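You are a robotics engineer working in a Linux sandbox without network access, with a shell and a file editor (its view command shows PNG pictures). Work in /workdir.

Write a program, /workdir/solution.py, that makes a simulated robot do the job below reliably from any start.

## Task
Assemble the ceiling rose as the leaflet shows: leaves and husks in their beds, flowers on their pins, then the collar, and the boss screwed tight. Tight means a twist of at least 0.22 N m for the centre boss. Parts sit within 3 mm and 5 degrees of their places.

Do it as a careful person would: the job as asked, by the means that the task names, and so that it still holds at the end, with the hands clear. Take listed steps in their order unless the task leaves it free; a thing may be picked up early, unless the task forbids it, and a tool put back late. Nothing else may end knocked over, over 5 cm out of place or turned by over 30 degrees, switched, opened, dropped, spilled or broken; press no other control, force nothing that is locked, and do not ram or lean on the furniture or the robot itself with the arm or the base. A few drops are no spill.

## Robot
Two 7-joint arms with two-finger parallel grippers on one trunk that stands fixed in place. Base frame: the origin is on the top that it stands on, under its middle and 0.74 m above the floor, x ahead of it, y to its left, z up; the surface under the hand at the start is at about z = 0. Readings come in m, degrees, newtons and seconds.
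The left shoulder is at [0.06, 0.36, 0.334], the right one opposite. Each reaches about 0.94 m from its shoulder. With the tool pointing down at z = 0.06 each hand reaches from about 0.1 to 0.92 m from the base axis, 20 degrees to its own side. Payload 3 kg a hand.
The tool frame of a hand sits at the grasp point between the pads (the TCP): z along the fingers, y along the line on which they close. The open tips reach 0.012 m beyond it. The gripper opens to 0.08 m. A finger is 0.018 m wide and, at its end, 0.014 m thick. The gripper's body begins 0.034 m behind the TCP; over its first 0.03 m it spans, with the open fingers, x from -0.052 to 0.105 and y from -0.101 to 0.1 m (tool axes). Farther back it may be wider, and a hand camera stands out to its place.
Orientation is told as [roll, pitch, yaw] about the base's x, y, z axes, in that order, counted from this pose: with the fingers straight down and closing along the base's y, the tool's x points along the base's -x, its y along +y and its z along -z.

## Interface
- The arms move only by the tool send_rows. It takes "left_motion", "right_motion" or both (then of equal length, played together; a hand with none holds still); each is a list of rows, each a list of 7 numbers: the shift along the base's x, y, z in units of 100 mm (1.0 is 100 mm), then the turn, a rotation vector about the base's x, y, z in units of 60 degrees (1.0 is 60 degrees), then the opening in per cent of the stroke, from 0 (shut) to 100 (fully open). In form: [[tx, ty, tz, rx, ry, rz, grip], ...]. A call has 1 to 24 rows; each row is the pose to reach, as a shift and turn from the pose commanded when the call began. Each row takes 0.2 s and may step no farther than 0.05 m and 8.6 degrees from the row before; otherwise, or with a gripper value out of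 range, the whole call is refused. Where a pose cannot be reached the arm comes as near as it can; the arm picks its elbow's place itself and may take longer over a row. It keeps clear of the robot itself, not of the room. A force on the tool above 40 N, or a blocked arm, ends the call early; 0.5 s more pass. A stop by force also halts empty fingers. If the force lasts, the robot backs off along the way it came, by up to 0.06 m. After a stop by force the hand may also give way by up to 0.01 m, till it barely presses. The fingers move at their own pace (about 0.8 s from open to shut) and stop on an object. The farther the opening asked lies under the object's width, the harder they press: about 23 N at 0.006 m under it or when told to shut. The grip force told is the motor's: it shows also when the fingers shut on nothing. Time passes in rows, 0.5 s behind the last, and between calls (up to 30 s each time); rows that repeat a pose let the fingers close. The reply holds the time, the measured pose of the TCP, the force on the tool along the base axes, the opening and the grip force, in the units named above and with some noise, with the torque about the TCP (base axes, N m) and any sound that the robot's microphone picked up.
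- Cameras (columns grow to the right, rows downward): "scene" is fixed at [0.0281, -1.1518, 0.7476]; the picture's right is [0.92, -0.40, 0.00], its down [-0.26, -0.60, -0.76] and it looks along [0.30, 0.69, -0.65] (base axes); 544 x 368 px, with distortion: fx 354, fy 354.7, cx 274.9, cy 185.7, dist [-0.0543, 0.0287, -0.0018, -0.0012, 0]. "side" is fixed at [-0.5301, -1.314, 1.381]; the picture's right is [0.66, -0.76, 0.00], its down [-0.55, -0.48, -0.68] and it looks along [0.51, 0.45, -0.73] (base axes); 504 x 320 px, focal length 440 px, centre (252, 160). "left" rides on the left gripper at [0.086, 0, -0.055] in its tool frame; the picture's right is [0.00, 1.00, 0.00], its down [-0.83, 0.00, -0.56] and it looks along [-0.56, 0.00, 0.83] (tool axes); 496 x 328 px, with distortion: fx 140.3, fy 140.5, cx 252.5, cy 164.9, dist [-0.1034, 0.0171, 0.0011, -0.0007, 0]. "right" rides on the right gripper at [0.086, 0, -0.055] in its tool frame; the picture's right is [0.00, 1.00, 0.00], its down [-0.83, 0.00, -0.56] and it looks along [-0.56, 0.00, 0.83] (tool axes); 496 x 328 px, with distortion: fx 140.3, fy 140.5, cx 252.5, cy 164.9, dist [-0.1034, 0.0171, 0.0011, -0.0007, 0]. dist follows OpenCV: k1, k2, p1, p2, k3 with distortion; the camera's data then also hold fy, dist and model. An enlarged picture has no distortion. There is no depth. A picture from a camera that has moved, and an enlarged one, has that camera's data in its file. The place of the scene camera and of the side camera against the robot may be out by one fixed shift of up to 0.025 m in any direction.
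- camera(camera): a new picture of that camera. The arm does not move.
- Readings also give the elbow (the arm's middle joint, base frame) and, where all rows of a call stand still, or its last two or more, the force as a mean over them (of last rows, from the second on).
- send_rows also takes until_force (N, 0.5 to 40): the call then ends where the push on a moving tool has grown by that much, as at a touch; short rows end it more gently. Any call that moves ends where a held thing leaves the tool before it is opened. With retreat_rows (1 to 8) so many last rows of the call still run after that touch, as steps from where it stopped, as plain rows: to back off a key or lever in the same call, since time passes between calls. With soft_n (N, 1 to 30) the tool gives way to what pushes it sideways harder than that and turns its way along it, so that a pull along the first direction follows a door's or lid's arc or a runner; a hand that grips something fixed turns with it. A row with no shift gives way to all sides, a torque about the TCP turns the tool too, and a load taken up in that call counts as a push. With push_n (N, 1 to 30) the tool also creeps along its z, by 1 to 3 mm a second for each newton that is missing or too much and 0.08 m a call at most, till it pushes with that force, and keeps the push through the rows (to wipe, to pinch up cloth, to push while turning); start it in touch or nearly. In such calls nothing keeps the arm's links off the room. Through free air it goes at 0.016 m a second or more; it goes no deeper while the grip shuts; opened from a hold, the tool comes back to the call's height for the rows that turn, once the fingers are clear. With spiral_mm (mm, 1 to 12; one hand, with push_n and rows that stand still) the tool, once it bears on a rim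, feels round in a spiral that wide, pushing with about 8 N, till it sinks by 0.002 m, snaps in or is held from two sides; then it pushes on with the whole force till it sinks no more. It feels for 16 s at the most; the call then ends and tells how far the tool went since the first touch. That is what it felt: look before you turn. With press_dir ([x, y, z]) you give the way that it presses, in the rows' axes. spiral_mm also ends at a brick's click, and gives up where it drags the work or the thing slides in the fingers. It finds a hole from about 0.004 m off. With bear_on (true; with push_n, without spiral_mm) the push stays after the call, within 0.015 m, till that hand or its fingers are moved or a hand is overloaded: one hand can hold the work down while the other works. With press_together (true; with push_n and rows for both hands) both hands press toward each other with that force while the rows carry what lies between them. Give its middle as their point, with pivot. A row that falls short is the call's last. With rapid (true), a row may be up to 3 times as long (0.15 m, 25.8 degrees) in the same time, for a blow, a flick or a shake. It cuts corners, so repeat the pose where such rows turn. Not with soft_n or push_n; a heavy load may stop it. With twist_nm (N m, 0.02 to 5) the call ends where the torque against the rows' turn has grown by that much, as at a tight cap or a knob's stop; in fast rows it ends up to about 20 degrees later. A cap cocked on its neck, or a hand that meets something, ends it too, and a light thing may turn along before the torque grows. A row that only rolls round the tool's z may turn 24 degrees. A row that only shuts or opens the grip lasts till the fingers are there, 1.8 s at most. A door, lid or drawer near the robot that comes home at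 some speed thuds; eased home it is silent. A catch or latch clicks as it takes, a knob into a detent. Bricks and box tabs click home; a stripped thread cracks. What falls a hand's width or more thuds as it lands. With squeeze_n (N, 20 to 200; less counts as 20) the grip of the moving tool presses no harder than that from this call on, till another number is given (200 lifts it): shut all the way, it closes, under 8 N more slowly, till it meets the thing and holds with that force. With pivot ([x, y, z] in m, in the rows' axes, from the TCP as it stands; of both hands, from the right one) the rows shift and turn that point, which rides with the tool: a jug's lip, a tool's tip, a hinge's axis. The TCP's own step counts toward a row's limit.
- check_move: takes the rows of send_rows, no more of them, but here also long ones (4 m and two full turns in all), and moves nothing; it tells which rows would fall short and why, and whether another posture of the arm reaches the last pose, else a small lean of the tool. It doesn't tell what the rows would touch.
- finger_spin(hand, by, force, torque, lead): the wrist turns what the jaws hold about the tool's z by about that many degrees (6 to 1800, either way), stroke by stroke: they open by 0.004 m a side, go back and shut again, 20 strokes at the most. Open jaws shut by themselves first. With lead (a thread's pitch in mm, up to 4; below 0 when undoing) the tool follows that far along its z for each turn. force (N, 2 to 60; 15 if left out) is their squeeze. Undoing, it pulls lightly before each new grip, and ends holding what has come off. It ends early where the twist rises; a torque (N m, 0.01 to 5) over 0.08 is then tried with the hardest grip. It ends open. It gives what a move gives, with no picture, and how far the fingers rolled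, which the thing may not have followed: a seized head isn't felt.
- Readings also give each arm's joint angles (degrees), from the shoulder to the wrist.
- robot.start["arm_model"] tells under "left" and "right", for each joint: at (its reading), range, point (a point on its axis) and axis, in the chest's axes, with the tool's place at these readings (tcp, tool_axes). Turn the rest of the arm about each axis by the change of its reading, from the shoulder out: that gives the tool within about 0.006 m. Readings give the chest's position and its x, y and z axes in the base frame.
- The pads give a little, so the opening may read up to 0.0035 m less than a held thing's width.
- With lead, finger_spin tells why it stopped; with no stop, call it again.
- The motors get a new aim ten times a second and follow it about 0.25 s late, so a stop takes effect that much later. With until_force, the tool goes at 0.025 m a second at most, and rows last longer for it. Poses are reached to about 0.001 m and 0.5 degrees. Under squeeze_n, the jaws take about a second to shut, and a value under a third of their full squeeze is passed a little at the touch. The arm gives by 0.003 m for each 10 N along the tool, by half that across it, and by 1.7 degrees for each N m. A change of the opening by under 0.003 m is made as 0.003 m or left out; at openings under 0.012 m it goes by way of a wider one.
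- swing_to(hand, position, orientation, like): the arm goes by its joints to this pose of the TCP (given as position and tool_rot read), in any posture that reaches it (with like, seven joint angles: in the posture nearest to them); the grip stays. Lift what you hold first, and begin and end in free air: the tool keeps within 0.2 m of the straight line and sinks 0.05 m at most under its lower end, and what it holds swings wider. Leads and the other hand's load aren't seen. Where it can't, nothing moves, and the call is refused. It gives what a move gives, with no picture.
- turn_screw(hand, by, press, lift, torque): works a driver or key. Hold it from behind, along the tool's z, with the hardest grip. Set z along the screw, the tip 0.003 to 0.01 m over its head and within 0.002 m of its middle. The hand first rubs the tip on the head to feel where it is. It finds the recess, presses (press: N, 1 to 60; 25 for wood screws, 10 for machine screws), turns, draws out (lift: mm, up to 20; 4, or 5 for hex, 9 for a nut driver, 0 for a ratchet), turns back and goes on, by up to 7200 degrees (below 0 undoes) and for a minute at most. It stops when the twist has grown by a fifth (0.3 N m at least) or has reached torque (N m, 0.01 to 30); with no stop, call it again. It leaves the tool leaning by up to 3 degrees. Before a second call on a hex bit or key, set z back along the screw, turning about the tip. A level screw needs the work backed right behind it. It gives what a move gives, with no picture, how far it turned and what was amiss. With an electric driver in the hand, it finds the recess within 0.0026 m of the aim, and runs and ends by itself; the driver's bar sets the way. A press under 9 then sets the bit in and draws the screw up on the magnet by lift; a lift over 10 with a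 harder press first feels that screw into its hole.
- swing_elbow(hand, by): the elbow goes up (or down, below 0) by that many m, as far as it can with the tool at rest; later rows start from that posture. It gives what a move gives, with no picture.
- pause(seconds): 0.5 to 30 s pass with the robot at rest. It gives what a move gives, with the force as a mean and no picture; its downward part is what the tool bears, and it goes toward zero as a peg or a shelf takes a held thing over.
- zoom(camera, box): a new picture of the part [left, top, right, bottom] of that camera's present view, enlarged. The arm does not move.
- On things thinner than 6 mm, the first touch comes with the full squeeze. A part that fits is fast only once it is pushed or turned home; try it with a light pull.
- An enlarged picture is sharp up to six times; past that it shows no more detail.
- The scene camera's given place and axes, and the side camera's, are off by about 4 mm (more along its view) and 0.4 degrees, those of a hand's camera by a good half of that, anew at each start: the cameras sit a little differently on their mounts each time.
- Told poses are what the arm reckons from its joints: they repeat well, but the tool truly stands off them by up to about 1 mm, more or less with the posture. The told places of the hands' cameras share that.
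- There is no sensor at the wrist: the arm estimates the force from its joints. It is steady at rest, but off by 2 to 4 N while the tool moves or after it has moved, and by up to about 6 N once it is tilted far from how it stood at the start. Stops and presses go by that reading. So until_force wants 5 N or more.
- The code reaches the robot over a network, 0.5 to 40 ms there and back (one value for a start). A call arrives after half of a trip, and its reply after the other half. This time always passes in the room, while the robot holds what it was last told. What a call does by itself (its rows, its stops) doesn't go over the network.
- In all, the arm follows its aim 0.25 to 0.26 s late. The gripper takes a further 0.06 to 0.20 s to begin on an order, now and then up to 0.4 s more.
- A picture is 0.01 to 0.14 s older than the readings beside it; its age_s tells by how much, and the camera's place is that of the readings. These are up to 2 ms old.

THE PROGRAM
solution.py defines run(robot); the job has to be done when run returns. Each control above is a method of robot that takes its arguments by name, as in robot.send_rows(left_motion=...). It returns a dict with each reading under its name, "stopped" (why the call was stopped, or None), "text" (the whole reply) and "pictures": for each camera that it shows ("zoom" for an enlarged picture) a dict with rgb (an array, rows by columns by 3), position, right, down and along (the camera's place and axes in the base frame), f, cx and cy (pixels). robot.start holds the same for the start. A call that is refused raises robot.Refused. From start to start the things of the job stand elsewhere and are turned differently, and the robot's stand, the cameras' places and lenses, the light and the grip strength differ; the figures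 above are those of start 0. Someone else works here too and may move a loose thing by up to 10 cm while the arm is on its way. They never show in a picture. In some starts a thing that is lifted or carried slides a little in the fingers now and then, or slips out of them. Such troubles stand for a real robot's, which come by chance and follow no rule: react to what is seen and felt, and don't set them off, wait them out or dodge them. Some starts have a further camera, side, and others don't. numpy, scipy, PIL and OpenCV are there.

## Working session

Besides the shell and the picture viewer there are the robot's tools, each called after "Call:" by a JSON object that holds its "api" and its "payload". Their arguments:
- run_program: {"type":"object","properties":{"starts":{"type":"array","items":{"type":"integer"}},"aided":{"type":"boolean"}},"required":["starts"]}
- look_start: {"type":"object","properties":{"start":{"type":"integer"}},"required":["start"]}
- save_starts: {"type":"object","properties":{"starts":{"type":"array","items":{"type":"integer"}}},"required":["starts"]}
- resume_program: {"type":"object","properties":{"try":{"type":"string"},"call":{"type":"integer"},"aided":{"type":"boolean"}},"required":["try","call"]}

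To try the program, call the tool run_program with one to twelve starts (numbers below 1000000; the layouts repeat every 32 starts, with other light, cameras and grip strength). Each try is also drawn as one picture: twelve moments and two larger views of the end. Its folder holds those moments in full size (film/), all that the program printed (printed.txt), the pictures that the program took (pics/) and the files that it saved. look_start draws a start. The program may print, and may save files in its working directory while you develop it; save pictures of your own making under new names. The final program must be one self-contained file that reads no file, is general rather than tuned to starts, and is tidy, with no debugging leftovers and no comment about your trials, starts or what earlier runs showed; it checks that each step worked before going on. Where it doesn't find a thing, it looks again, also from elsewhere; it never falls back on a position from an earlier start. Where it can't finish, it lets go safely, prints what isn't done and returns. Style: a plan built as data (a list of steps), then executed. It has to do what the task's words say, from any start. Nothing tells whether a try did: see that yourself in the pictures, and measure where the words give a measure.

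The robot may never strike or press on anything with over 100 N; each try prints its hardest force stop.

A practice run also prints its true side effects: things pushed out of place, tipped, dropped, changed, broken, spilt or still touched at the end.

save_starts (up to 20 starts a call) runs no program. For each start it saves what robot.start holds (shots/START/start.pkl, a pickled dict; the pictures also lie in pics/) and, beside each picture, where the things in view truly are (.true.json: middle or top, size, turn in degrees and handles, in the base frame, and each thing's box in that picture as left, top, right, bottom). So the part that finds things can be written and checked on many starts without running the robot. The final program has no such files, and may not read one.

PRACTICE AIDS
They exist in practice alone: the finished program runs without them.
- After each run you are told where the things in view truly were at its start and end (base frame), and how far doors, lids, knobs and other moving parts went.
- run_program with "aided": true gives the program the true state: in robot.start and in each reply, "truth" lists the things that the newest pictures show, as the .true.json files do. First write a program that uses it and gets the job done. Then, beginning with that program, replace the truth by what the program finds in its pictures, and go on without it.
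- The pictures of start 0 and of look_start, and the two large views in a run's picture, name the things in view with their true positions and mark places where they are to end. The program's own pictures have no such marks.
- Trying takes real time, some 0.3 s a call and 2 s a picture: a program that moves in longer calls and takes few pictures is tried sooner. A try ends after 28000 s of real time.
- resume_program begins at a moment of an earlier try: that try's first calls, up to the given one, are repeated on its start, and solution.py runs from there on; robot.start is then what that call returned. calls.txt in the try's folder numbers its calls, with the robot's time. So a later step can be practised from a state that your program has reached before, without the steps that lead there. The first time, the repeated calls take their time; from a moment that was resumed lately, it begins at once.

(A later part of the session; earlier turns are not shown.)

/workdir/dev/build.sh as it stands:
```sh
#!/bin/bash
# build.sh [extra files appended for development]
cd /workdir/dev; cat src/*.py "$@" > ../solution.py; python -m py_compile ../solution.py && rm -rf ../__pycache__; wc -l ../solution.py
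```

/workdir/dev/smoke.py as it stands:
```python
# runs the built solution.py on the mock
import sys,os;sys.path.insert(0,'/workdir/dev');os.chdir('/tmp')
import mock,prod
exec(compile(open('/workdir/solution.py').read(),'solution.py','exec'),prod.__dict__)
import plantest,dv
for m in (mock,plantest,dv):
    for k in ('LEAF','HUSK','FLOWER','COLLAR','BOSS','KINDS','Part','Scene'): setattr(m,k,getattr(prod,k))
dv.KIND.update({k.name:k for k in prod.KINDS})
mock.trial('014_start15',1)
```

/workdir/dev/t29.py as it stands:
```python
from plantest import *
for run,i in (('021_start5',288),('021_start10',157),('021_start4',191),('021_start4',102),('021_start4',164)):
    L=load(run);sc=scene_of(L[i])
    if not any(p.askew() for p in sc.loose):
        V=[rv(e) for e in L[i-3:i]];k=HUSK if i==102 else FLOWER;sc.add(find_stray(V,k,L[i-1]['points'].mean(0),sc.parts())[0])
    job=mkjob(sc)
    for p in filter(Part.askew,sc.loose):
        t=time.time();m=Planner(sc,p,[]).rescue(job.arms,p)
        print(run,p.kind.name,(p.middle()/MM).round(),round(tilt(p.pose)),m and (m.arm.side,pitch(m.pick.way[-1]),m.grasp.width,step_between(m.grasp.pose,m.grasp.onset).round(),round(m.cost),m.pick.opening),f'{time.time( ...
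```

```bash
cd /workdir/dev; export OMP_NUM_THREADS=1; sed -i "s/k=HUSK if i==102 else FLOWER/k=FLOWER if i in (288,164) else HUSK/; s/V=\[rv(e) for e in L\[i-3:i\]\]/V=[rv(e).without([carry(sc.leaflet,BACKDROP[0])]) for e in L[i-3:i]]/; s/,('021_start4',102),('021_start4',164)//" t29.py; python t29.py; cat src/40_find.py
```

```text
021_start5 flower [545. -85.  17.] 91 ('left', '42', 0.017, array([  5., -23.,   4., -10.,  -0.,  12.]), 44, np.float64(0.08)) 13s
021_start10 husk [ 707. -772.    8.] 91 ('right', '52', 0.022, array([-0.,  0.,  0., 13.,  0., -8.]), 48, np.float64(0.05611195033353571)) 7s
021_start4 husk [ 312. -411.   34.] 61 ('right', '50', 0.022, array([-0.,  4.,  0.,  9.,  0., 12.]), 47, np.float64(0.031)) 6s
# ------------------------------------------------------------ finding things

LYING_FLAT = (20, 20, 0, 0, 0, 20)    # the slack of a thing on the table
GOLD, PINK = -0.18, 0.14              # the tints between which plaster is white
FLAT = 0.009                          # the relief up to which a face is not carved


def patches(view, mask, height):
    """The borders of a mask's patches: in pixels, and seen from above at some height."""
    for border in cv2.findContours(mask, cv2.RETR_EXTERNAL, cv2.CHAIN_APPROX_NONE)[0]:
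        yield border[:, 0], np.float32(view.ground(border[:, 0], height)[:, :2])


def spot_plate(view):
    """Roughly where the middle of the gold disc is, or None."""
    gold = (view.tint < np.percentile(view.tint, 65) - 0.2) & (view.light > np.percentile(view.light, 20))
    best, votes = None, 60
    for _, border in patches(view, morph(np.uint8(gold), cv2.MORPH_OPEN, 5), FLOOR * MM):
        inward = unit(np.roll(border, 8, axis=0) - np.roll(border, -8, axis=0))[:, ::-1] * (1, -1)
        for middle in (border + inward * PLATE_RADIUS * MM)[::2]:
            on_rim = abs(length(border - middle) / MM - PLATE_RADIUS) < 7
            if on_rim.sum() > votes:
                rim = np.float64(border[on_rim])
                circle = np.linalg.lstsq(np.c_[2 * rim, np.ones(len(rim))], length(rim) ** 2, rcond=None)[0]
                best, votes = np.r_[circle[:2], 0], on_rim.sum()
    return best


def find_plate(view, guess, spread, turn, fittings=PLATE_HUB):
    """The plate's pose within spread (mm) and turn of a guess, or None."""
    model = partial(plate_edges, fittings)
    pose = search(view, model, [spun(guess, angle) for angle in range(-turn, turn + 1)], (spread, spread, 0), 1.5)
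    pose, share = fit([view], model, pose, (spread, spread, 0, 0, 0, turn + 0.15), guess, reaches=(1.5, 1, 0.8))
    return pose if share > (0.55 if turn else 0.48) else None


def find_leaflet(view, plate):
    """The pose of the leaflet, which stands behind the plate, or None."""
    guess = frame(plate[:3, 3] * (1, 1, 0) + (0.23, 0, 0))
    pose = search(view, leaflet_edges, [guess], (72, 140, 0), 7)
    pose, share = fit([view], leaflet_edges, pose, LYING_FLAT, reaches=(16, 12, 8, 4))
    return pose if share > 0.55 else None


def true_mount(views, plate):
    """The step from a camera's told pose to its true one, from its views of the plate.

    Gives that step and the plate's pose.
    """
    model, sightings = partial(plate_edges, PLATE_HUB), []
    for view in views:
        pose = find_plate(view, plate, 9, 2)
        if pose is not None:
            pose = fit([view], model, pose, (9, 9, 4, 0.5, 0.5, 9), reaches=(1.5, 1, 0.8))[0]
            sightings.append((view, trace(view, model, pose, 0.8)[:2]))
    if len(sightings) < 3:
        raise Setback("too few views of the plate to check a camera's mount")

    def misses_after(step):
        pose = nudged(plate, step[6:])
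        return np.concatenate([misses(view, view.pose @ inverse(nudged(view.told, step[:6])) @ pose, *seen)
                               for view, seen in sightings])

    step = np.zeros(12)
    for tolerance in (9, 1, 0.3):
        step = least_misses(misses_after, step, (5, 5, 5, 0.5, 0.5, 0.5) + LYING_FLAT, tolerance)
    return step[:6], nudged(plate, step[6:])


def identify(view, border, pink):
    """The part that a patch on the table is, or None."""
    middle, size, angle = cv2.minAreaRect(border / MM)
    angle += 90 * (size[1] > size[0])
    best, best_share = None, 0.7
    for kind in KINDS:
        extent = np.ptp(kind.surface, axis=(0, 1)) / MM
        excess = np.sort(size)[::-1] - extent[:2]
        if kind.pink != pink or excess.min() < -9 or excess.max() > 0.7 * extent[2] + 5:
            continue
        turns = (-8, 0, 8, 172, 180, 188) if kind.repeats == 1 else np.arange(6) * 60 / kind.repeats
        guesses = [frame(np.r_[middle, 0] * MM, rot(2, angle + turn)) for turn in turns]
        model = partial(part_edges, kind)
        pose, share = fit([view], model, search(view, model, guesses, (9, 9, 0), 1.5), LYING_FLAT)
        if share > best_share:
            best, best_share = Part(kind, pose), share
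    return best


def plaster(view):
    """The masks of the tints of white and of pink plaster, and how much brighter each pixel is than its ground."""
    blue = cv2.GaussianBlur(view.blue, (0, 0), 2 / view.scale)
    gleam = view.blue - cv2.morphologyEx(blue, cv2.MORPH_OPEN, np.ones((int(55 / view.scale) + 1,) * 2))
    tint = cv2.GaussianBlur(view.tint, (0, 0), 0.7 / view.scale)
    return ((gleam > 0.7) & (GOLD < tint) & (tint < PINK), tint >= PINK), gleam


def plaster_patches(view, height):
    """The patches of plaster in full view: their borders at some height, and whether they are pink."""
    masks, gleam = plaster(view)
    inside = np.pad(np.ones(np.subtract(view.shape, 4), bool), 2)
    for pink, mask in enumerate(masks):
        shown = np.uint8((mask & (gleam > 0.3)) > view.hidden)
        for pixels, border in patches(view, morph(shown, cv2.MORPH_OPEN, 6 / view.scale), height):
            enclosed = cv2.fillPoly(np.zeros(view.shape, np.uint8), [pixels], 1) > 0
            solid = mask[enclosed].mean() > 0.83 and enclosed.sum() * view.scale ** 2 > 90
            if solid and inside[enclosed].all() and np.percentile(gleam[enclosed], 70) > 0.6:
                yield border, bool(pink)


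def find_parts(view):
    """The parts that lie flat on the table."""
    return filter(None, [identify(view, *patch) for patch in plaster_patches(view, 0.012)])


def relief(view, kind, pose):
    """How uneven the shading is on that face of a part which is turned to the camera."""
    face = kind.surface[1] + (0, 0, (1.7 * kind.waist * MM) * (view.facing(pose) > 0))
    mask = cv2.fillPoly(np.zeros(view.shape, np.uint8), [np.int32(view.project(carry(pose, face)))], 1)
    holes = view.cover(carry(pose, line[:, 0] * (1, 1, 0) + (0, 0, face[0, 2])) for line in kind.holes)
    mask = morph(np.uint8(mask > view.hidden | holes), cv2.MORPH_ERODE, 3 / view.scale + 2)
    if len(rows) < 40:
        return np.inf
    plane = np.c_[rows, columns, np.ones(len(rows))]
    shade = np.zeros(view.shape)
    shade[mask > 0] = view.light[mask > 0] - plane @ np.linalg.lstsq(plane, view.light[mask > 0], rcond=None)[0]
    fine, coarse = [cv2.GaussianBlur(shade, (0, 0), blur)[mask > 0]
                    / cv2.GaussianBlur(np.float64(mask), (0, 0), blur)[mask > 0] for blur in (0.8, 3 / view.scale)]
    return np.median(abs(fine - coarse))


def face_up(views, kind, pose):
    """A pose, or the same upside down: the outline is alike, but a top is carved and an underside flat."""
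    wrong = [(relief(view, kind, pose) < FLAT) == (view.facing(pose) > 0)
             for view in views if abs(view.facing(pose)) > 0.6]
    return pose @ kind.over if kind.count > 1 and 2 * sum(wrong) > len(wrong) else pose


def find_again(view, part):
    """An upright part that lies about where it is expected, either way round, or None."""
    model = partial(part_edges, part.kind)
    turns = (-6, 0, 6, 174, 180, 186) if part.kind.repeats == 1 else np.arange(-3, 3) * 60 / part.kind.repeats
    guess = search(view, model, [spun(part.pose, turn) for turn in turns], (6, 6, 0), 1.2)
    pose, share = fit([view], model, guess, LYING_FLAT)
    return Part(part.kind, pose) if share > 0.65 else None


def stray_map(view, kind, known):
    """For each pixel: up to 1 if a stray part may account for it, 0 if a known part covers it, else -1."""
    masks, gleam = plaster(view)
    akin = view.without(points for part in known if part.kind.pink == kind.pink for points in part.bulk()).hidden
    covered = view.without(points for part in known for points in part.bulk()).hidden
    return np.float32(np.select([masks[kind.pink] > akin, covered > 0, masks[not kind.pink]],
                                [np.clip(2 * gleam, 0.1, 1), 0, 0.1], -1))


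def rough_poses(views, maps, kind, spot):
    """Poses near a spot in all attitudes, first those in which a part covers the most of some maps."""
    places = spot * (1, 1, 0) + block(range(-36, 37, 2), range(-36, 37, 2), range(8, 75, 3))
    body, shrink = kind.surface[:, ::3].reshape(-1, 3) - (0, 0, kind.waist * MM), 4
    pixels = [(view.project(places) + 0.5) / shrink - 0.5 for view in views]
    maps = [cv2.resize(image, None, fx=1 / shrink, fy=1 / shrink, interpolation=cv2.INTER_AREA) for image in maps]
    found = []
    for yaw, lean, roll in product(range(0, 360, 15), range(0, 181, 30), range(0, 360 // kind.repeats, 30)):
        if roll and not lean % 180:
            continue
        axes = rot(2, yaw) @ rot(1, lean) @ rot(2, roll)
        scores = np.where(places[:, 2] + (body @ axes[2]).min() > -4 * MM, 0, -np.inf)
        for view, image, at in zip(views, maps, pixels):
            outline = (view.project(spot + body @ axes.T) - view.project(spot)) / shrink
            half = int(abs(outline).max()) + 1
            stamp = cv2.fillConvexPoly(np.zeros((2 * half + 1,) * 2, np.float32),
                                       cv2.convexHull(np.int32((outline + half) * 16)), 1, cv2.LINE_8, 4)
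            scores += sample(cv2.filter2D(image, -1, stamp), at)
        square = not (lean % 90 or roll % 90)
        found.append((scores.max() * (1 + 0.15 * square),
                      frame(places[scores.argmax()] - axes[:, 2] * kind.waist * MM, axes)))
    return [pose for _, pose in sorted(found, key=lambda entry: -entry[0])]


def mismatch(view, image, points):
    """How badly the outline of some points agrees with a stray map; 0 at best."""
    outline = view.cover([points]) > 0
    if not outline.any():
        return 1
    labels = cv2.connectedComponents(morph(np.uint8(image > 0.8), cv2.MORPH_OPEN, 5 / view.scale))[1]
    beyond = np.isin(labels, labels[outline]) & (labels > 0) & ~outline
    return ((image[outline] < 0).mean() + 0.5 * min(beyond.sum() / outline.sum(), 1)
            + 2 * max(0.3 - (image[outline] > 0).mean(), 0))


def find_stray(views, kind, spot, known):
    """The part that lies near a spot in any attitude, and how well several views bear that out."""
    model, maps = partial(part_edges, kind), [stray_map(view, kind, known) for view in views]
    views = [view.without([]) for view in views]
    for view, image in zip(views, maps):
        view.hidden |= morph(np.uint8(image == 0), cv2.MORPH_ERODE, 4 / view.scale)
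    found = []
    for guess in rough_poses(views, maps, kind, spot)[:80]:
        pose, share = fit(views, model, guess, (9, 9, 9, 20, 20, 20), reaches=(4, 3, 2, 1.2, 0.8))
        points = carry(pose, kind.surface).reshape(-1, 3)
        sunk = max(-points[:, 2].min() / MM - 2, 0)
        propped = (pose[2, 3] + (kind.corners @ kind.settled(pose[2, :3])).min()) / MM + kind.waist * pose[2, 2]
        found.append((share - 0.04 * sunk - 0.03 * np.clip(propped - 1, 0, 3)
                      - np.mean([mismatch(*seen, points) for seen in zip(views, maps)]), pose))
    merit, pose = max(found, key=lambda entry: entry[0])
    return Part(kind, face_up(views, kind, pose)).grounded(), merit


def boss_height(view, plate):
    """How high (mm) the boss sits on the stud, or None if it is not there."""
    model = partial(part_edges, BOSS)
    pose = search(view, model, [raised(plate, (STUD_TOP - 9) * MM)], (0, 0, 9), 1)
    pose, share = fit([view], model, pose, (0.3, 0.3, 9, 0, 0, 0))
    return pose[2, 3] / MM if share > 0.6 else None


def find_in_hand(view, tool, load, gap):
    """The pose of a held part in the tool's frame, or None. The part may have slid or swung."""
    ahead = unit(np.cross((0, 0, 1), tool[:3, 1]))
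    hinge = frame(carry(tool, (0, 0, 6 * MM)), np.c_[ahead, -tool[:3, 1], np.cross(tool[:3, 1], ahead)])
    offset = inverse(hinge) @ tool @ load.pose
    model = partial(held_edges, load.kind, offset, gap)
    outline = partial(held_edges, replace(load.kind, creases=[]), offset, gap)
    guess = search(view, model, [spun(hinge, turn) for turn in range(-15, 16, 3)], (3, 1, 0), 1)
    pose = fit([view], model, guess, (3, 1, 1, 0.5, 2, 8), hinge, reaches=(2, 1.2, 0.6))[0]
    share = trace(view, outline, pose, 0.6)[2]
    for swing in range(-32, 33, 4) if share < 0.66 else ():
        swung = hinge @ frame((0, 0, -5 * MM), rot(1, swing))
        guess = search(view, outline, [spun(swung, turn) for turn in range(-12, 13, 4)], (10, 0, 10), 1.2)
        other, other_share = fit([view], outline, guess, (3, 1, 3, 0.5, 3, 8), reaches=(2, 1.2, 0.6))
        other_share -= 0.15 + abs(swing) / 400
        if other_share > share:
            pose, share = other, other_share
    return inverse(tool) @ pose @ offset if share > 0.3 else None
```

```bash
cd /workdir/dev; export OMP_NUM_THREADS=1; (python plantest.py 021_start10 021_start11 021_start4 021_start14 > /tmp/p1.txt 2>&1 &) ; timeout 500 python plantest.py 23 24 28 30 021_start5 > /tmp/p2.txt 2>&1; sleep 20; cut -c1-400 /tmp/p1.txt /tmp/p2.txt
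```

```text
021_start10 [6, 6, 6, 1, 1] [206.  -5.] l[ 490 -137]r30:13(1s) l[291  -4]r30:13(1s) Rl[ 153 -170]l-10:5(1s) h[ 294 -672]r42:12(1s) h[ 259 -788]r30:16(19s) f[ 127 -658]r42:14(4s) 48s
021_start11 [6, 6, 6, 1, 1] [191.  21.] l[264  16]r30:13(1s) l[366  41]r30:14(1s) h[ 480 -658]r10:14(1s) h[ 581 -714]r42:13(0s) 29s
23 [5, 5, 5, 0, 0] [167.  40.] Rf[ 136 -458]r52:17(4s) 13s
24 [5, 5, 5, 0, 0] [188.  40.] Rh[  64 -177]r52:9(3s) Rf[ 171 -361]l-30:17(5s) 17s
28 [5, 5, 5, 0, 0] [191.  40.] f[ 101 -241]l-30:13(1s) 11s
30 [5, 5, 5, 0, 0] [169.  40.] Rl[211 303]r-20:6(0s) h[ 210 -322]r42:14(1s) 12s
021_start5 [6, 6, 6, 1, 1] [185.  -2.] Rl[264 426]l30:7(1s) l[ 98 533]l52:14(0s) 24s
```

```bash
cd /workdir/dev; export OMP_NUM_THREADS=1; ./build.sh rec.py && timeout 560 python smoke.py | cut -c1-200 | tail -12
```

```text
2005 ../solution.py
  fit husk 2: a husk has slipped out of the fingers
  ~husk 166 [238. 222.  38.]
  fit husk 3: a husk has slipped out of the fingers
  ~husk 90 [440.  28.   8.]
  ~flower 90 [189. 135.  42.]
  fit flower 4: a flower has slipped out of the fingers
  ~flower 180 [190. 118.  35.]
  fit flower 4: a flower has slipped out of the fingers
  ~flower 90 [400. -12.  16.]
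  ~flower 0 [ 110. -159.    8.]
  fit flower 5: a flower has slipped out of the fingers
  The rose is assembled.
```

Call:
{"api": "run_program", "payload": {"starts": [10,11,23,24,28,30,12,25,32,33,35,58], "aided": true}}

```text
start 10: the program ran to its end; ended at 1299 s after 795 calls; force stops 0; side effects: none; picture: runs/022_start10/film.png
truly, at the start (base frame, m): rose backplate middle [0.321, -0.41, 0.041], turned -91.0 degrees; long plaster leaf middle [0.153, -0.17, 0.01], turned -111.0 degrees; small plaster husk middle [0.295, -0.671, 0.011], turned 164.0 degrees; plaster flower middle [0.127, -0.656, 0.008], turned -104.0 degrees; long plaster leaf middle [0.294, -0.182, 0.01], turned -104.0 degrees; small plaster husk middle [0.49, -0.611, 0.011], turned -96.0 degrees; plaster flower middle [0.344, -0.817, 0.008], turned 135.0 degrees; long plaster leaf middle [0.292, -0.003, 0.01], turned -106.0 degrees; small plaster husk middle [0.6, -0.775, 0.011], turned 166.0 degrees; plaster flower middle [0.376, -0.629, 0.008], turned 144.0 degrees; long plaster leaf middle [0.445, -0.2, 0.01], turned 0.0 degrees; small plaster husk middle [0.183, -0.77, 0.011], turned -82.0 degrees; plaster flower middle [0.487, -0.703, 0.008], turned 158.0 degrees; long plaster leaf middle [0.49, -0.136, 0.01], turned -173.0 degrees; small plaster husk middle [0.573, -0.695, 0.011], turned 171.0 degrees; plaster flower middle [0.44, -0.611, 0.008], turned -68.0 degrees
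truly, at the end (base frame, m): rose backplate middle [0.321, -0.411, 0.041], turned -91.0 degrees; long plaster leaf middle [0.391, -0.454, 0.032], turned -31.0 degrees; small plaster husk middle [0.283, -0.342, 0.033], turned 119.0 degrees; plaster flower middle [0.259, -0.517, 0.03], turned -91.0 degrees; long plaster leaf middle [0.322, -0.329, 0.032], turned 90.0 degrees; small plaster husk middle [0.362, -0.343, 0.033], turned 60.0 degrees; plaster flower middle [0.445, -0.412, 0.03], turned 89.0 degrees; long plaster leaf middle [0.249, -0.451, 0.032], turned -151.0 degrees; small plaster husk middle [0.399, -0.413, 0.033], turned -1.0 degrees; plaster flower middle [0.261, -0.304, 0.03], turned -91.0 degrees; long plaster leaf middle [0.393, -0.37, 0.032], turned 30.0 degrees; small plaster husk middle [0.281, -0.478, 0.033], turned -120.0 degrees; plaster flower middle [0.381, -0.517, 0.03], turned 29.0 degrees; long plaster leaf middle [0.25, -0.369, 0.032], turned 150.0 degrees; small plaster husk middle [0.359, -0.48, 0.033], turned -61.0 degrees; plaster flower middle [0.384, -0.305, 0.03], turned 29.0 degrees
fit leaf 3: a leaf has slipped out of the fingers
fit leaf 3: a leaf has slipped out of the fingers
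fit husk 5: a husk has slipped out of the fingers
screw the boss tight: no hand reaches the boss from above
screw the boss tight: no hand reaches the boss from above
screw the boss tight: no hand reaches the boss from above
Not done: screw the boss tight; check the whole rose

start 11: the program ran to its end; ended at 1062 s after 606 calls; force stops 0; side effects: none; picture: runs/022_start11/film.png
truly, at the start (base frame, m): rose backplate middle [0.324, -0.42, 0.041], turned -82.0 degrees; long plaster leaf middle [0.33, -0.199, 0.01], turned -8.0 degrees; small plaster husk middle [0.582, -0.715, 0.011], turned 155.0 degrees; plaster flower middle [0.376, -0.71, 0.008], turned -127.0 degrees; long plaster leaf middle [0.265, 0.017, 0.01], turned -97.0 degrees; small plaster husk middle [0.521, -0.796, 0.011], turned -92.0 degrees; plaster flower middle [0.212, -0.893, 0.008], turned -44.0 degrees; long plaster leaf middle [0.387, -0.093, 0.01], turned -18.0 degrees; small plaster husk middle [0.337, -0.945, 0.011], turned -48.0 degrees; plaster flower middle [0.592, -0.655, 0.008], turned 69.0 degrees; long plaster leaf middle [0.555, -0.088, 0.01], turned 169.0 degrees; small plaster husk middle [0.395, -0.648, 0.011], turned 145.0 degrees; plaster flower middle [0.132, -0.65, 0.008], turned -21.0 degrees; long plaster leaf middle [0.366, 0.042, 0.01], turned -135.0 degrees; small plaster husk middle [0.481, -0.659, 0.011], turned 81.0 degrees; plaster flower middle [0.43, -0.916, 0.008], turned 18.0 degrees
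truly, at the end (base frame, m): rose backplate middle [0.324, -0.42, 0.041], turned -82.0 degrees; long plaster leaf middle [0.4, -0.452, 0.032], turned -22.0 degrees; small plaster husk middle [0.246, -0.431, 0.033], turned -172.0 degrees; plaster flower middle [0.37, -0.306, 0.03], turned -142.0 degrees; long plaster leaf middle [0.248, -0.39, 0.032], turned 158.0 degrees; small plaster husk middle [0.294, -0.494, 0.033], turned -113.0 degrees; plaster flower middle [0.278, -0.535, 0.03], turned 37.0 degrees; long plaster leaf middle [0.39, -0.37, 0.032], turned 38.0 degrees; small plaster husk middle [0.276, -0.358, 0.033], turned 127.0 degrees; plaster flower middle [0.446, -0.403, 0.03], turned 38.0 degrees; long plaster leaf middle [0.336, -0.502, 0.032], turned -82.0 degrees; small plaster husk middle [0.401, -0.409, 0.033], turned 7.0 degrees; plaster flower middle [0.248, -0.323, 0.03], turned -22.0 degrees; long plaster leaf middle [0.259, -0.47, 0.032], turned -142.0 degrees; small plaster husk middle [0.372, -0.482, 0.033], turned -53.0 degrees; plaster flower middle [0.399, -0.517, 0.03], turned -142.0 degrees
The rose is assembled.

start 23: the program ran to its end; ended at 1111 s after 630 calls; force stops 0; side effects: none; picture: runs/022_start23/film.png
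truly, at the start (base frame, m): rose backplate middle [0.355, -0.015, 0.041], turned -90.0 degrees; long plaster leaf middle [0.227, 0.437, 0.01], turned -16.0 degrees; small plaster husk middle [0.098, -0.168, 0.011], turned 113.0 degrees; plaster flower middle [0.302, -0.221, 0.008], turned -180.0 degrees; long plaster leaf middle [0.177, 0.211, 0.01], turned -85.0 degrees; small plaster husk middle [0.161, -0.155, 0.011], turned 164.0 degrees; plaster flower middle [0.568, -0.297, 0.008], turned -171.0 degrees; long plaster leaf middle [0.474, 0.449, 0.01], turned 28.0 degrees; small plaster husk middle [0.483, -0.259, 0.011], turned 48.0 degrees; plaster flower middle [0.136, -0.458, 0.008], turned 139.0 degrees; long plaster leaf middle [0.27, 0.294, 0.01], turned 70.0 degrees; small plaster husk middle [0.279, -0.478, 0.011], turned -45.0 degrees; plaster flower middle [0.378, -0.26, 0.008], turned 57.0 degrees; long plaster leaf middle [0.423, 0.28, 0.01], turned 12.0 degrees; small plaster husk middle [0.245, -0.337, 0.011], turned 62.0 degrees; plaster flower middle [0.376, -0.358, 0.008], turned -137.0 degrees
truly, at the end (base frame, m): rose backplate middle [0.351, 0.049, 0.041], turned -90.0 degrees; long plaster leaf middle [0.28, 0.008, 0.032], turned -150.0 degrees; small plaster husk middle [0.312, 0.118, 0.033], turned 120.0 degrees; plaster flower middle [0.412, 0.156, 0.03], turned -30.0 degrees; long plaster leaf middle [0.28, 0.09, 0.032], turned 150.0 degrees; small plaster husk middle [0.39, 0.117, 0.033], turned 61.0 degrees; plaster flower middle [0.414, -0.056, 0.03], turned -150.0 degrees; long plaster leaf middle [0.423, 0.01, 0.032], turned -30.0 degrees; small plaster husk middle [0.273, 0.049, 0.033], turned -179.0 degrees; plaster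 flower middle [0.475, 0.05, 0.03], turned -30.0 degrees; long plaster leaf middle [0.351, 0.131, 0.032], turned 91.0 degrees; small plaster husk middle [0.43, 0.049, 0.033], turned 1.0 degrees; plaster flower middle [0.289, 0.156, 0.03], turned 91.0 degrees; long plaster leaf middle [0.422, 0.091, 0.032], turned 30.0 degrees; small plaster husk middle [0.313, -0.02, 0.033], turned -120.0 degrees; plaster flower middle [0.228, 0.048, 0.03], turned -150.0 degrees
fit leaf 1: the plate is not where it was
The rose is assembled.

start 24: the program ran to its end; ended at 1207 s after 679 calls; force stops 0; side effects: none; picture: runs/022_start24/film.png
truly, at the start (base frame, m): rose backplate middle [0.334, 0.101, 0.041], turned -91.0 degrees; long plaster leaf middle [0.322, 0.314, 0.01], turned 1.0 degrees; small plaster husk middle [0.262, -0.187, 0.011], turned -148.0 degrees; plaster flower middle [0.33, -0.133, 0.008], turned -56.0 degrees; long plaster leaf middle [0.328, 0.379, 0.01], turned -7.0 degrees; small plaster husk middle [0.183, -0.121, 0.011], turned 80.0 degrees; plaster flower middle [0.512, -0.339, 0.008], turned -161.0 degrees; long plaster leaf middle [0.259, 0.441, 0.01], turned 0.0 degrees; small plaster husk middle [0.064, -0.177, 0.011], turned -157.0 degrees; plaster flower middle [0.172, -0.361, 0.008], turned -95.0 degrees; long plaster leaf middle [0.445, 0.3, 0.01], turned 0.0 degrees; small plaster husk middle [0.453, -0.164, 0.011], turned 44.0 degrees; plaster flower middle [0.121, -0.029, 0.008], turned -98.0 degrees; long plaster leaf middle [0.35, 0.537, 0.01], turned 142.0 degrees; small plaster husk middle [0.437, -0.324, 0.011], turned 4.0 degrees; plaster flower middle [0.232, -0.109, 0.008], turned 0.0 degrees
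truly, at the end (base frame, m): rose backplate middle [0.334, 0.101, 0.041], turned -91.0 degrees; long plaster leaf middle [0.336, 0.184, 0.032], turned 88.0 degrees; small plaster husk middle [0.256, 0.103, 0.033], turned 179.0 degrees; plaster flower middle [0.27, -0.004, 0.03], turned 149.0 degrees; long plaster leaf middle [0.264, 0.144, 0.032], turned 149.0 degrees; small plaster husk middle [0.296, 0.17, 0.033], turned 119.0 degrees; plaster flower middle [0.393, -0.006, 0.03], turned -31.0 degrees; long plaster leaf middle [0.262, 0.063, 0.032], turned -151.0 degrees; small plaster husk middle [0.412, 0.099, 0.033], turned -2.0 degrees; plaster flower middle [0.458, 0.098, 0.03], turned 149.0 degrees; long plaster leaf middle [0.407, 0.142, 0.032], turned 29.0 degrees; small plaster husk middle [0.375, 0.168, 0.033], turned 59.0 degrees; plaster flower middle [0.211, 0.105, 0.03], turned -92.0 degrees; long plaster leaf middle [0.404, 0.058, 0.032], turned -31.0 degrees; small plaster husk middle [0.372, 0.033, 0.033], turned -61.0 degrees; plaster flower middle [0.276, 0.21, 0.03], turned 30.0 degrees
fit flower 6: the left arm does not reach down there
fit flower 6: the right arm does not reach down there
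fit flower 6: the left arm does not reach down there
fit flower 6: the right arm does not reach down there
fit flower 6: the left arm does not reach down there
The rose is assembled.

start 28: the program ran to its end; ended at 1494 s after 684 calls; force stops 0; side effects: none; picture: runs/022_start28/film.png
truly, at the start (base frame, m): rose backplate middle [0.331, -0.119, 0.041], turned -89.0 degrees; long plaster leaf middle [0.415, 0.299, 0.01], turned -114.0 degrees; small plaster husk middle [0.317, -0.512, 0.011], turned -161.0 degrees; plaster flower middle [0.101, -0.241, 0.008], turned -91.0 degrees; long plaster leaf middle [0.148, 0.132, 0.01], turned 100.0 degrees; small plaster husk middle [0.476, -0.389, 0.011], turned 79.0 degrees; plaster flower middle [0.373, -0.426, 0.008], turned -136.0 degrees; long plaster leaf middle [0.192, 0.278, 0.01], turned -32.0 degrees; small plaster husk middle [0.249, -0.332, 0.011], turned -103.0 degrees; plaster flower middle [0.184, -0.468, 0.008], turned -86.0 degrees; long plaster leaf middle [0.48, 0.14, 0.01], turned -9.0 degrees; small plaster husk middle [0.567, -0.448, 0.011], turned -180.0 degrees; plaster flower middle [0.375, -0.34, 0.008], turned -105.0 degrees; long plaster leaf middle [0.526, 0.329, 0.01], turned 121.0 degrees; small plaster husk middle [0.431, -0.63, 0.011], turned -44.0 degrees; plaster flower middle [0.483, -0.528, 0.008], turned -22.0 degrees
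truly, at the end (base frame, m): rose backplate middle [0.33, -0.119, 0.041], turned -89.0 degrees; long plaster leaf middle [0.26, -0.162, 0.032], turned -149.0 degrees; small plaster husk middle [0.29, -0.052, 0.033], turned 121.0 degrees; plaster flower middle [0.393, -0.225, 0.03], turned 153.0 degrees; long plaster leaf middle [0.329, -0.038, 0.032], turned 91.0 degrees; small plaster husk middle [0.409, -0.119, 0.033], turned 1.0 degrees; plaster flower middle [0.39, -0.011, 0.03], turned -89.0 degrees; long plaster leaf middle [0.26, -0.079, 0.032], turned 151.0 degrees; small plaster husk middle [0.371, -0.188, 0.033], turned -60.0 degrees; plaster flower middle [0.268, -0.013, 0.03], turned 91.0 degrees; long plaster leaf middle [0.402, -0.159, 0.032], turned -29.0 degrees; small plaster husk middle [0.251, -0.12, 0.033], turned -179.0 degrees; plaster flower middle [0.453, -0.118, 0.03], turned 91.0 degrees; long plaster leaf middle [0.331, -0.202, 0.032], turned -89.0 degrees; small plaster husk middle [0.292, -0.189, 0.033], turned -120.0 degrees; plaster flower middle [0.27, -0.228, 0.03], turned 91.0 degrees
fit leaf 6: a leaf has slipped out of the fingers
fit flower 2: the left arm does not reach down there
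The rose is assembled.

start 30: the program ran to its end; ended at 1149 s after 661 calls; force stops 0; side effects: none; picture: runs/022_start30/film.png
truly, at the start (base frame, m): rose backplate middle [0.353, 0.099, 0.041], turned -90.0 degrees; long plaster leaf middle [0.211, 0.303, 0.01], turned 169.0 degrees; small plaster husk middle [0.235, -0.196, 0.011], turned 147.0 degrees; plaster flower middle [0.493, -0.404, 0.008], turned 68.0 degrees; long plaster leaf middle [0.318, 0.413, 0.01], turned -149.0 degrees; small plaster husk middle [0.21, -0.322, 0.011], turned -41.0 degrees; plaster flower middle [0.291, -0.4, 0.008], turned 169.0 degrees; long plaster leaf middle [0.43, 0.55, 0.01], turned -35.0 degrees; small plaster husk middle [0.582, -0.171, 0.011], turned 35.0 degrees; plaster flower middle [0.374, -0.105, 0.008], turned 42.0 degrees; long plaster leaf middle [0.358, 0.299, 0.01], turned -7.0 degrees; small plaster husk middle [0.442, -0.127, 0.011], turned -111.0 degrees; plaster flower middle [0.115, -0.078, 0.008], turned -47.0 degrees; long plaster leaf middle [0.499, 0.375, 0.01], turned -177.0 degrees; small plaster husk middle [0.32, -0.12, 0.011], turned 67.0 degrees; plaster flower middle [0.409, -0.203, 0.008], turned -88.0 degrees
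truly, at the end (base frame, m): rose backplate middle [0.257, 0.087, 0.041], turned -89.0 degrees; long plaster leaf middle [0.329, 0.048, 0.032], turned -29.0 degrees; small plaster husk middle [0.216, 0.155, 0.033], turned 120.0 degrees; plaster flower middle [0.38, 0.09, 0.03], turned 91.0 degrees; long plaster leaf middle [0.256, 0.169, 0.032], turned 91.0 degrees; small plaster husk middle [0.219, 0.018, 0.033], turned -118.0 degrees; plaster flower middle [0.321, -0.019, 0.03], turned -29.0 degrees; long plaster leaf middle [0.258, 0.004, 0.032], turned -88.0 degrees; small plaster husk middle [0.336, 0.089, 0.033], turned 1.0 degrees; plaster flower middle [0.315, 0.195, 0.03], turned 31.0 degrees; long plaster leaf middle [0.327, 0.13, 0.032], turned 31.0 degrees; small plaster husk middle [0.178, 0.085, 0.033], turned -178.0 degrees; plaster flower middle [0.194, 0.193, 0.03], turned -89.0 degrees; long plaster leaf middle [0.185, 0.126, 0.032], turned 151.0 degrees; small plaster husk middle [0.295, 0.157, 0.033], turned 60.0 degrees; plaster flower middle [0.134, 0.085, 0.03], turned -89.0 degrees
fit leaf 1: the plate is not where it was
The rose is assembled.

start 12: the program ran to its end; ended at 141 s after 94 calls; force stops 0; side effects: none; picture: runs/022_start12/film.png
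truly, at the start (base frame, m): rose backplate middle [0.341, 0.19, 0.041], turned -93.0 degrees; long plaster leaf middle [0.237, 0.401, 0.01], turned 3.0 degrees; small plaster husk middle [0.226, -0.197, 0.011], turned 120.0 degrees; plaster flower middle [0.113, -0.03, 0.008], turned 55.0 degrees; long plaster leaf middle [0.285, 0.497, 0.01], turned 41.0 degrees; small plaster husk middle [0.056, 0.06, 0.011], turned 1.0 degrees; plaster flower middle [0.329, -0.118, 0.008], turned 92.0 degrees; long plaster leaf middle [0.235, 0.606, 0.01], turned -7.0 degrees; small plaster husk middle [0.535, -0.098, 0.011], turned -33.0 degrees; plaster flower middle [0.353, -0.305, 0.008], turned -114.0 degrees; long plaster leaf middle [0.567, 0.471, 0.01], turned 91.0 degrees; small plaster husk middle [0.385, -0.046, 0.011], turned 46.0 degrees; plaster flower middle [0.155, -0.128, 0.008], turned 95.0 degrees; long plaster leaf middle [0.428, 0.47, 0.01], turned -146.0 degrees; small plaster husk middle [0.272, -0.166, 0.011], turned -93.0 degrees; plaster flower middle [0.455, -0.055, 0.008], turned 10.0 degrees
truly, at the end (base frame, m): rose backplate middle [0.341, 0.19, 0.041], turned -93.0 degrees; long plaster leaf middle [0.237, 0.401, 0.01], turned 3.0 degrees; small plaster husk middle [0.226, -0.197, 0.011], turned 120.0 degrees; plaster flower middle [0.113, -0.03, 0.008], turned 55.0 degrees; long plaster leaf middle [0.285, 0.497, 0.01], turned 41.0 degrees; small plaster husk middle [0.056, 0.06, 0.011], turned 1.0 degrees; plaster flower middle [0.329, -0.118, 0.008], turned 92.0 degrees; long plaster leaf middle [0.235, 0.606, 0.01], turned -7.0 degrees; small plaster husk middle [0.535, -0.098, 0.011], turned -33.0 degrees; plaster flower middle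 [0.353, -0.305, 0.008], turned -114.0 degrees; long plaster leaf middle [0.567, 0.471, 0.01], turned 91.0 degrees; small plaster husk middle [0.385, -0.046, 0.011], turned 46.0 degrees; plaster flower middle [0.155, -0.128, 0.008], turned 95.0 degrees; long plaster leaf middle [0.428, 0.47, 0.01], turned -146.0 degrees; small plaster husk middle [0.272, -0.166, 0.011], turned -93.0 degrees; plaster flower middle [0.455, -0.055, 0.008], turned 10.0 degrees
check the right camera: too few views of the plate to check a camera's mount
check the right camera: too few views of the plate to check a camera's mount
check the right camera: too few views of the plate to check a camera's mount
Not done: check the right camera; measure the leaflet; find the parts; fit leaf 1; fit leaf 2; fit leaf 3; fit leaf 4; fit leaf 5; fit leaf 6; fit husk 1; fit husk 2; fit husk 3; fit husk 4; fit husk 5; fit husk 6; fit flower 1; fit flower 2; fit flower 3; fit flower 4; fit flower 5; fit flower 6; check leaves, husks and flowers; fit the collar; set the boss on the stud; screw the boss tight; check the whole rose

start 25: the program ran to its end; ended at 1244 s after 715 calls; force stops 0; side effects: none; picture: runs/022_start25/film.png
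truly, at the start (base frame, m): rose backplate middle [0.327, 0.076, 0.041], turned -95.0 degrees; long plaster leaf middle [0.247, 0.286, 0.01], turned 6.0 degrees; small plaster husk middle [0.099, -0.036, 0.011], turned -169.0 degrees; plaster flower middle [0.42, -0.135, 0.008], turned 41.0 degrees; long plaster leaf middle [0.241, 0.382, 0.01], turned 127.0 degrees; small plaster husk middle [0.342, -0.367, 0.011], turned 18.0 degrees; plaster flower middle [0.266, -0.188, 0.008], turned 16.0 degrees; long plaster leaf middle [0.265, 0.518, 0.01], turned 168.0 degrees; small plaster husk middle [0.41, -0.343, 0.011], turned 9.0 degrees; plaster flower middle [0.351, -0.254, 0.008], turned -173.0 degrees; long plaster leaf middle [0.415, 0.288, 0.01], turned 9.0 degrees; small plaster husk middle [0.432, -0.272, 0.011], turned 47.0 degrees; plaster flower middle [0.433, -0.204, 0.008], turned -13.0 degrees; long plaster leaf middle [0.436, 0.356, 0.01], turned -3.0 degrees; small plaster husk middle [0.13, -0.168, 0.011], turned 130.0 degrees; plaster flower middle [0.336, -0.165, 0.008], turned 102.0 degrees
truly, at the end (base frame, m): rose backplate middle [0.327, 0.076, 0.041], turned -95.0 degrees; long plaster leaf middle [0.334, 0.158, 0.032], turned 86.0 degrees; small plaster husk middle [0.405, 0.07, 0.033], turned -5.0 degrees; plaster flower middle [0.397, 0.177, 0.03], turned -155.0 degrees; long plaster leaf middle [0.396, 0.03, 0.032], turned -35.0 degrees; small plaster husk middle [0.361, 0.006, 0.033], turned -65.0 degrees; plaster flower middle [0.204, 0.086, 0.03], turned -35.0 degrees; long plaster leaf middle [0.253, 0.04, 0.032], turned -155.0 degrees; small plaster husk middle [0.283, 0.011, 0.033], turned -125.0 degrees; plaster flower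 middle [0.257, -0.026, 0.03], turned -35.0 degrees; long plaster leaf middle [0.401, 0.111, 0.032], turned 25.0 degrees; small plaster husk middle [0.248, 0.082, 0.033], turned 175.0 degrees; plaster flower middle [0.38, -0.036, 0.03], turned 145.0 degrees; long plaster leaf middle [0.26, 0.122, 0.032], turned 146.0 degrees; small plaster husk middle [0.294, 0.147, 0.033], turned 115.0 degrees; plaster flower middle [0.275, 0.188, 0.03], turned 86.0 degrees
fit flower 6: a flower has escaped the fingers
The rose is assembled.

start 32: the program ran to its end; ended at 1376 s after 717 calls; force stops 0; side effects: none; picture: runs/022_start32/film.png
truly, at the start (base frame, m): rose backplate middle [0.334, -0.403, 0.041], turned -178.0 degrees; long plaster leaf middle [0.287, -0.2, 0.01], turned -4.0 degrees; small plaster husk middle [0.365, -0.605, 0.011], turned 48.0 degrees; plaster flower middle [0.463, -0.687, 0.008], turned 164.0 degrees; long plaster leaf middle [0.329, -0.1, 0.01], turned 51.0 degrees; small plaster husk middle [0.678, -0.726, 0.011], turned -123.0 degrees; plaster flower middle [0.288, -0.608, 0.008], turned -71.0 degrees; long plaster leaf middle [0.217, -0.032, 0.01], turned 78.0 degrees; small plaster husk middle [0.403, -0.888, 0.011], turned 85.0 degrees; plaster flower middle [0.074, -0.509, 0.008], turned 170.0 degrees; long plaster leaf middle [0.445, -0.205, 0.01], turned 1.0 degrees; small plaster husk middle [0.482, -0.612, 0.011], turned -138.0 degrees; plaster flower middle [0.16, -0.746, 0.008], turned 97.0 degrees; long plaster leaf middle [0.497, -0.111, 0.01], turned 2.0 degrees; small plaster husk middle [0.414, -0.741, 0.011], turned 89.0 degrees; plaster flower middle [0.32, -0.803, 0.008], turned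 12.0 degrees
truly, at the end (base frame, m): rose backplate middle [0.349, -0.372, 0.041], turned -178.0 degrees; long plaster leaf middle [0.392, -0.442, 0.032], turned -58.0 degrees; small plaster husk middle [0.417, -0.33, 0.033], turned 32.0 degrees; plaster flower middle [0.344, -0.25, 0.03], turned 2.0 degrees; long plaster leaf middle [0.388, -0.3, 0.032], turned 62.0 degrees; small plaster husk middle [0.419, -0.408, 0.033], turned -28.0 degrees; plaster flower middle [0.453, -0.306, 0.03], turned 62.0 degrees; long plaster leaf middle [0.268, -0.376, 0.032], turned -178.0 degrees; small plaster husk middle [0.283, -0.415, 0.033], turned -148.0 degrees; plaster flower middle [0.458, -0.428, 0.03], turned 122.0 degrees; long plaster leaf middle [0.431, -0.368, 0.032], turned 2.0 degrees; small plaster husk middle [0.352, -0.451, 0.033], turned -88.0 degrees; plaster flower middle [0.245, -0.438, 0.03], turned -178.0 degrees; long plaster leaf middle [0.305, -0.304, 0.032], turned 123.0 degrees; small plaster husk middle [0.28, -0.336, 0.033], turned 152.0 degrees; plaster flower middle [0.355, -0.494, 0.03], turned 123.0 degrees
fit leaf 1: the plate is not where it was
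screw the boss tight: the plate is not where it was
screw the boss tight: the boss is not tight on the collar
The rose is assembled.

start 33: the program ran to its end; ended at 1030 s after 575 calls; force stops 0; side effects: none; picture: runs/022_start33/film.png
truly, at the start (base frame, m): rose backplate middle [0.334, -0.406, 0.041], turned -89.0 degrees; long plaster leaf middle [0.209, -0.009, 0.01], turned -63.0 degrees; small plaster husk middle [0.086, -0.526, 0.011], turned 42.0 degrees; plaster flower middle [0.371, -0.645, 0.008], turned 30.0 degrees; long plaster leaf middle [0.316, -0.165, 0.01], turned -27.0 degrees; small plaster husk middle [0.271, -0.714, 0.011], turned -35.0 degrees; plaster flower middle [0.33, -0.891, 0.008], turned 89.0 degrees; long plaster leaf middle [0.421, 0.016, 0.01], turned -153.0 degrees; small plaster husk middle [0.187, -0.774, 0.011], turned 123.0 degrees; plaster flower middle [0.151, -0.696, 0.008], turned -175.0 degrees; long plaster leaf middle [0.453, -0.189, 0.01], turned 0.0 degrees; small plaster husk middle [0.559, -0.616, 0.011], turned -12.0 degrees; plaster flower middle [0.568, -0.705, 0.008], turned -19.0 degrees; long plaster leaf middle [0.445, -0.13, 0.01], turned 0.0 degrees; small plaster husk middle [0.471, -0.914, 0.011], turned 131.0 degrees; plaster flower middle [0.333, -0.733, 0.008], turned -143.0 degrees
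truly, at the end (base frame, m): rose backplate middle [0.333, -0.406, 0.041], turned -89.0 degrees; long plaster leaf middle [0.263, -0.449, 0.032], turned -148.0 degrees; small plaster husk middle [0.293, -0.339, 0.033], turned 121.0 degrees; plaster flower middle [0.456, -0.403, 0.03], turned -29.0 degrees; long plaster leaf middle [0.404, -0.364, 0.032], turned 31.0 degrees; small plaster husk middle [0.295, -0.476, 0.033], turned -119.0 degrees; plaster flower middle [0.398, -0.511, 0.03], turned -28.0 degrees; long plaster leaf middle [0.335, -0.489, 0.032], turned -89.0 degrees; small plaster husk middle [0.374, -0.473, 0.033], turned -59.0 degrees; plaster flower middle [0.269, -0.302, 0.03], turned -148.0 degrees; long plaster leaf middle [0.406, -0.446, 0.032], turned -29.0 degrees; small plaster husk middle [0.372, -0.338, 0.033], turned 61.0 degrees; plaster flower middle [0.275, -0.514, 0.03], turned -29.0 degrees; long plaster leaf middle [0.331, -0.323, 0.032], turned 91.0 degrees; small plaster husk middle [0.255, -0.408, 0.033], turned -178.0 degrees; plaster flower middle [0.211, -0.41, 0.03], turned -148.0 degrees
The rose is assembled.

start 35: the program ran to its end; ended at 1513 s after 871 calls; force stops 0; side effects: none; picture: runs/022_start35/film.png
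truly, at the start (base frame, m): rose backplate middle [0.331, 0.051, 0.041], turned -177.0 degrees; long plaster leaf middle [0.246, 0.364, 0.01], turned -150.0 degrees; small plaster husk middle [0.195, -0.239, 0.011], turned -164.0 degrees; plaster flower middle [0.365, -0.149, 0.008], turned -172.0 degrees; long plaster leaf middle [0.448, 0.551, 0.01], turned -172.0 degrees; small plaster husk middle [0.667, -0.246, 0.011], turned -146.0 degrees; plaster flower middle [0.087, -0.235, 0.008], turned -78.0 degrees; long plaster leaf middle [0.199, 0.488, 0.01], turned -35.0 degrees; small plaster husk middle [0.175, -0.168, 0.011], turned 64.0 degrees; plaster flower middle [0.296, -0.183, 0.008], turned -177.0 degrees; long plaster leaf middle [0.409, 0.282, 0.01], turned -8.0 degrees; small plaster husk middle [0.584, -0.267, 0.011], turned -120.0 degrees; plaster flower middle [0.572, -0.153, 0.008], turned -110.0 degrees; long plaster leaf middle [0.39, 0.374, 0.01], turned 180.0 degrees; small plaster husk middle [0.49, -0.154, 0.011], turned 107.0 degrees; plaster flower middle [0.174, -0.313, 0.008], turned 71.0 degrees
truly, at the end (base frame, m): rose backplate middle [0.33, 0.05, 0.041], turned -177.0 degrees; long plaster leaf middle [0.374, -0.018, 0.032], turned -57.0 degrees; small plaster husk middle [0.401, 0.015, 0.033], turned -27.0 degrees; plaster flower middle [0.433, 0.117, 0.03], turned -57.0 degrees; long plaster leaf middle [0.249, 0.047, 0.032], turned -178.0 degrees; small plaster husk middle [0.335, -0.028, 0.033], turned -88.0 degrees; plaster flower middle [0.441, -0.006, 0.03], turned 62.0 degrees; long plaster leaf middle [0.293, -0.023, 0.032], turned -117.0 degrees; small plaster husk middle [0.26, 0.085, 0.033], turned 154.0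 degrees; plaster flower middle [0.221, 0.107, 0.03], turned 123.0 degrees; long plaster leaf middle [0.412, 0.056, 0.032], turned 3.0 degrees; small plaster husk middle [0.264, 0.007, 0.033], turned -147.0 degrees; plaster flower middle [0.323, 0.174, 0.03], turned -57.0 degrees; long plaster leaf middle [0.368, 0.124, 0.032], turned 63.0 degrees; small plaster husk middle [0.396, 0.093, 0.033], turned 33.0 degrees; plaster flower middle [0.228, -0.017, 0.03], turned -56.0 degrees
fit leaf 3: the left arm does not reach down there
fit flower 2: a flower is not where it was
fit flower 4: the left arm does not reach down there
fit flower 6: the right arm does not reach down there
fit flower 6: a flower has escaped the fingers
The rose is assembled.

start 58: the program ran to its end; ended at 1260 s after 738 calls; force stops 0; side effects: none; picture: runs/022_start58/film.png
truly, at the start (base frame, m): rose backplate middle [0.355, -0.065, 0.041], turned -90.0 degrees; long plaster leaf middle [0.416, 0.375, 0.01], turned 75.0 degrees; small plaster husk middle [0.482, -0.259, 0.011], turned -125.0 degrees; plaster flower middle [0.336, -0.348, 0.008], turned 93.0 degrees; long plaster leaf middle [0.317, 0.201, 0.01], turned -27.0 degrees; small plaster husk middle [0.142, -0.474, 0.011], turned 168.0 degrees; plaster flower middle [0.336, -0.281, 0.008], turned -118.0 degrees; long plaster leaf middle [0.228, 0.357, 0.01], turned -91.0 degrees; small plaster husk middle [0.264, -0.398, 0.011], turned 87.0 degrees; plaster flower middle [0.415, -0.532, 0.008], turned 174.0 degrees; long plaster leaf middle [0.446, 0.135, 0.01], turned -175.0 degrees; small plaster husk middle [0.59, -0.322, 0.011], turned -120.0 degrees; plaster flower middle [0.329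, -0.485, 0.008], turned 22.0 degrees; long plaster leaf middle [0.519, 0.234, 0.01], turned 2.0 degrees; small plaster husk middle [0.255, -0.481, 0.011], turned 33.0 degrees; plaster flower middle [0.459, -0.348, 0.008], turned 22.0 degrees
truly, at the end (base frame, m): rose backplate middle [0.294, -0.023, 0.041], turned -90.0 degrees; long plaster leaf middle [0.224, 0.018, 0.032], turned 150.0 degrees; small plaster husk middle [0.373, -0.024, 0.033], turned -1.0 degrees; plaster flower middle [0.233, 0.083, 0.03], turned 89.0 degrees; long plaster leaf middle [0.366, 0.017, 0.032], turned 30.0 degrees; small plaster husk middle [0.333, -0.091, 0.033], turned -60.0 degrees; plaster flower middle [0.417, -0.024, 0.03], turned -30.0 degrees; long plaster leaf middle [0.293, -0.105, 0.032], turned -90.0 degrees; small plaster husk middle [0.256, 0.045, 0.033], turned 120.0 degrees; plaster flower middle [0.356, -0.13, 0.03], turned -30.0 degrees; long plaster leaf middle [0.366, -0.064, 0.032], turned -30.0 degrees; small plaster husk middle [0.334, 0.045, 0.033], turned 60.0 degrees; plaster flower middle [0.232, -0.129, 0.03], turned 89.0 degrees; long plaster leaf middle [0.295, 0.059, 0.032], turned 90.0 degrees; small plaster husk middle [0.215, -0.022, 0.033], turned 179.0 degrees; plaster flower middle [0.172, -0.023, 0.03], turned 90.0 degrees
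fit leaf 1: the plate is not where it was
fit leaf 2: a leaf has slipped out of the fingers
check the whole rose: a flower does not sit in its place
Not done: check the whole rose
```

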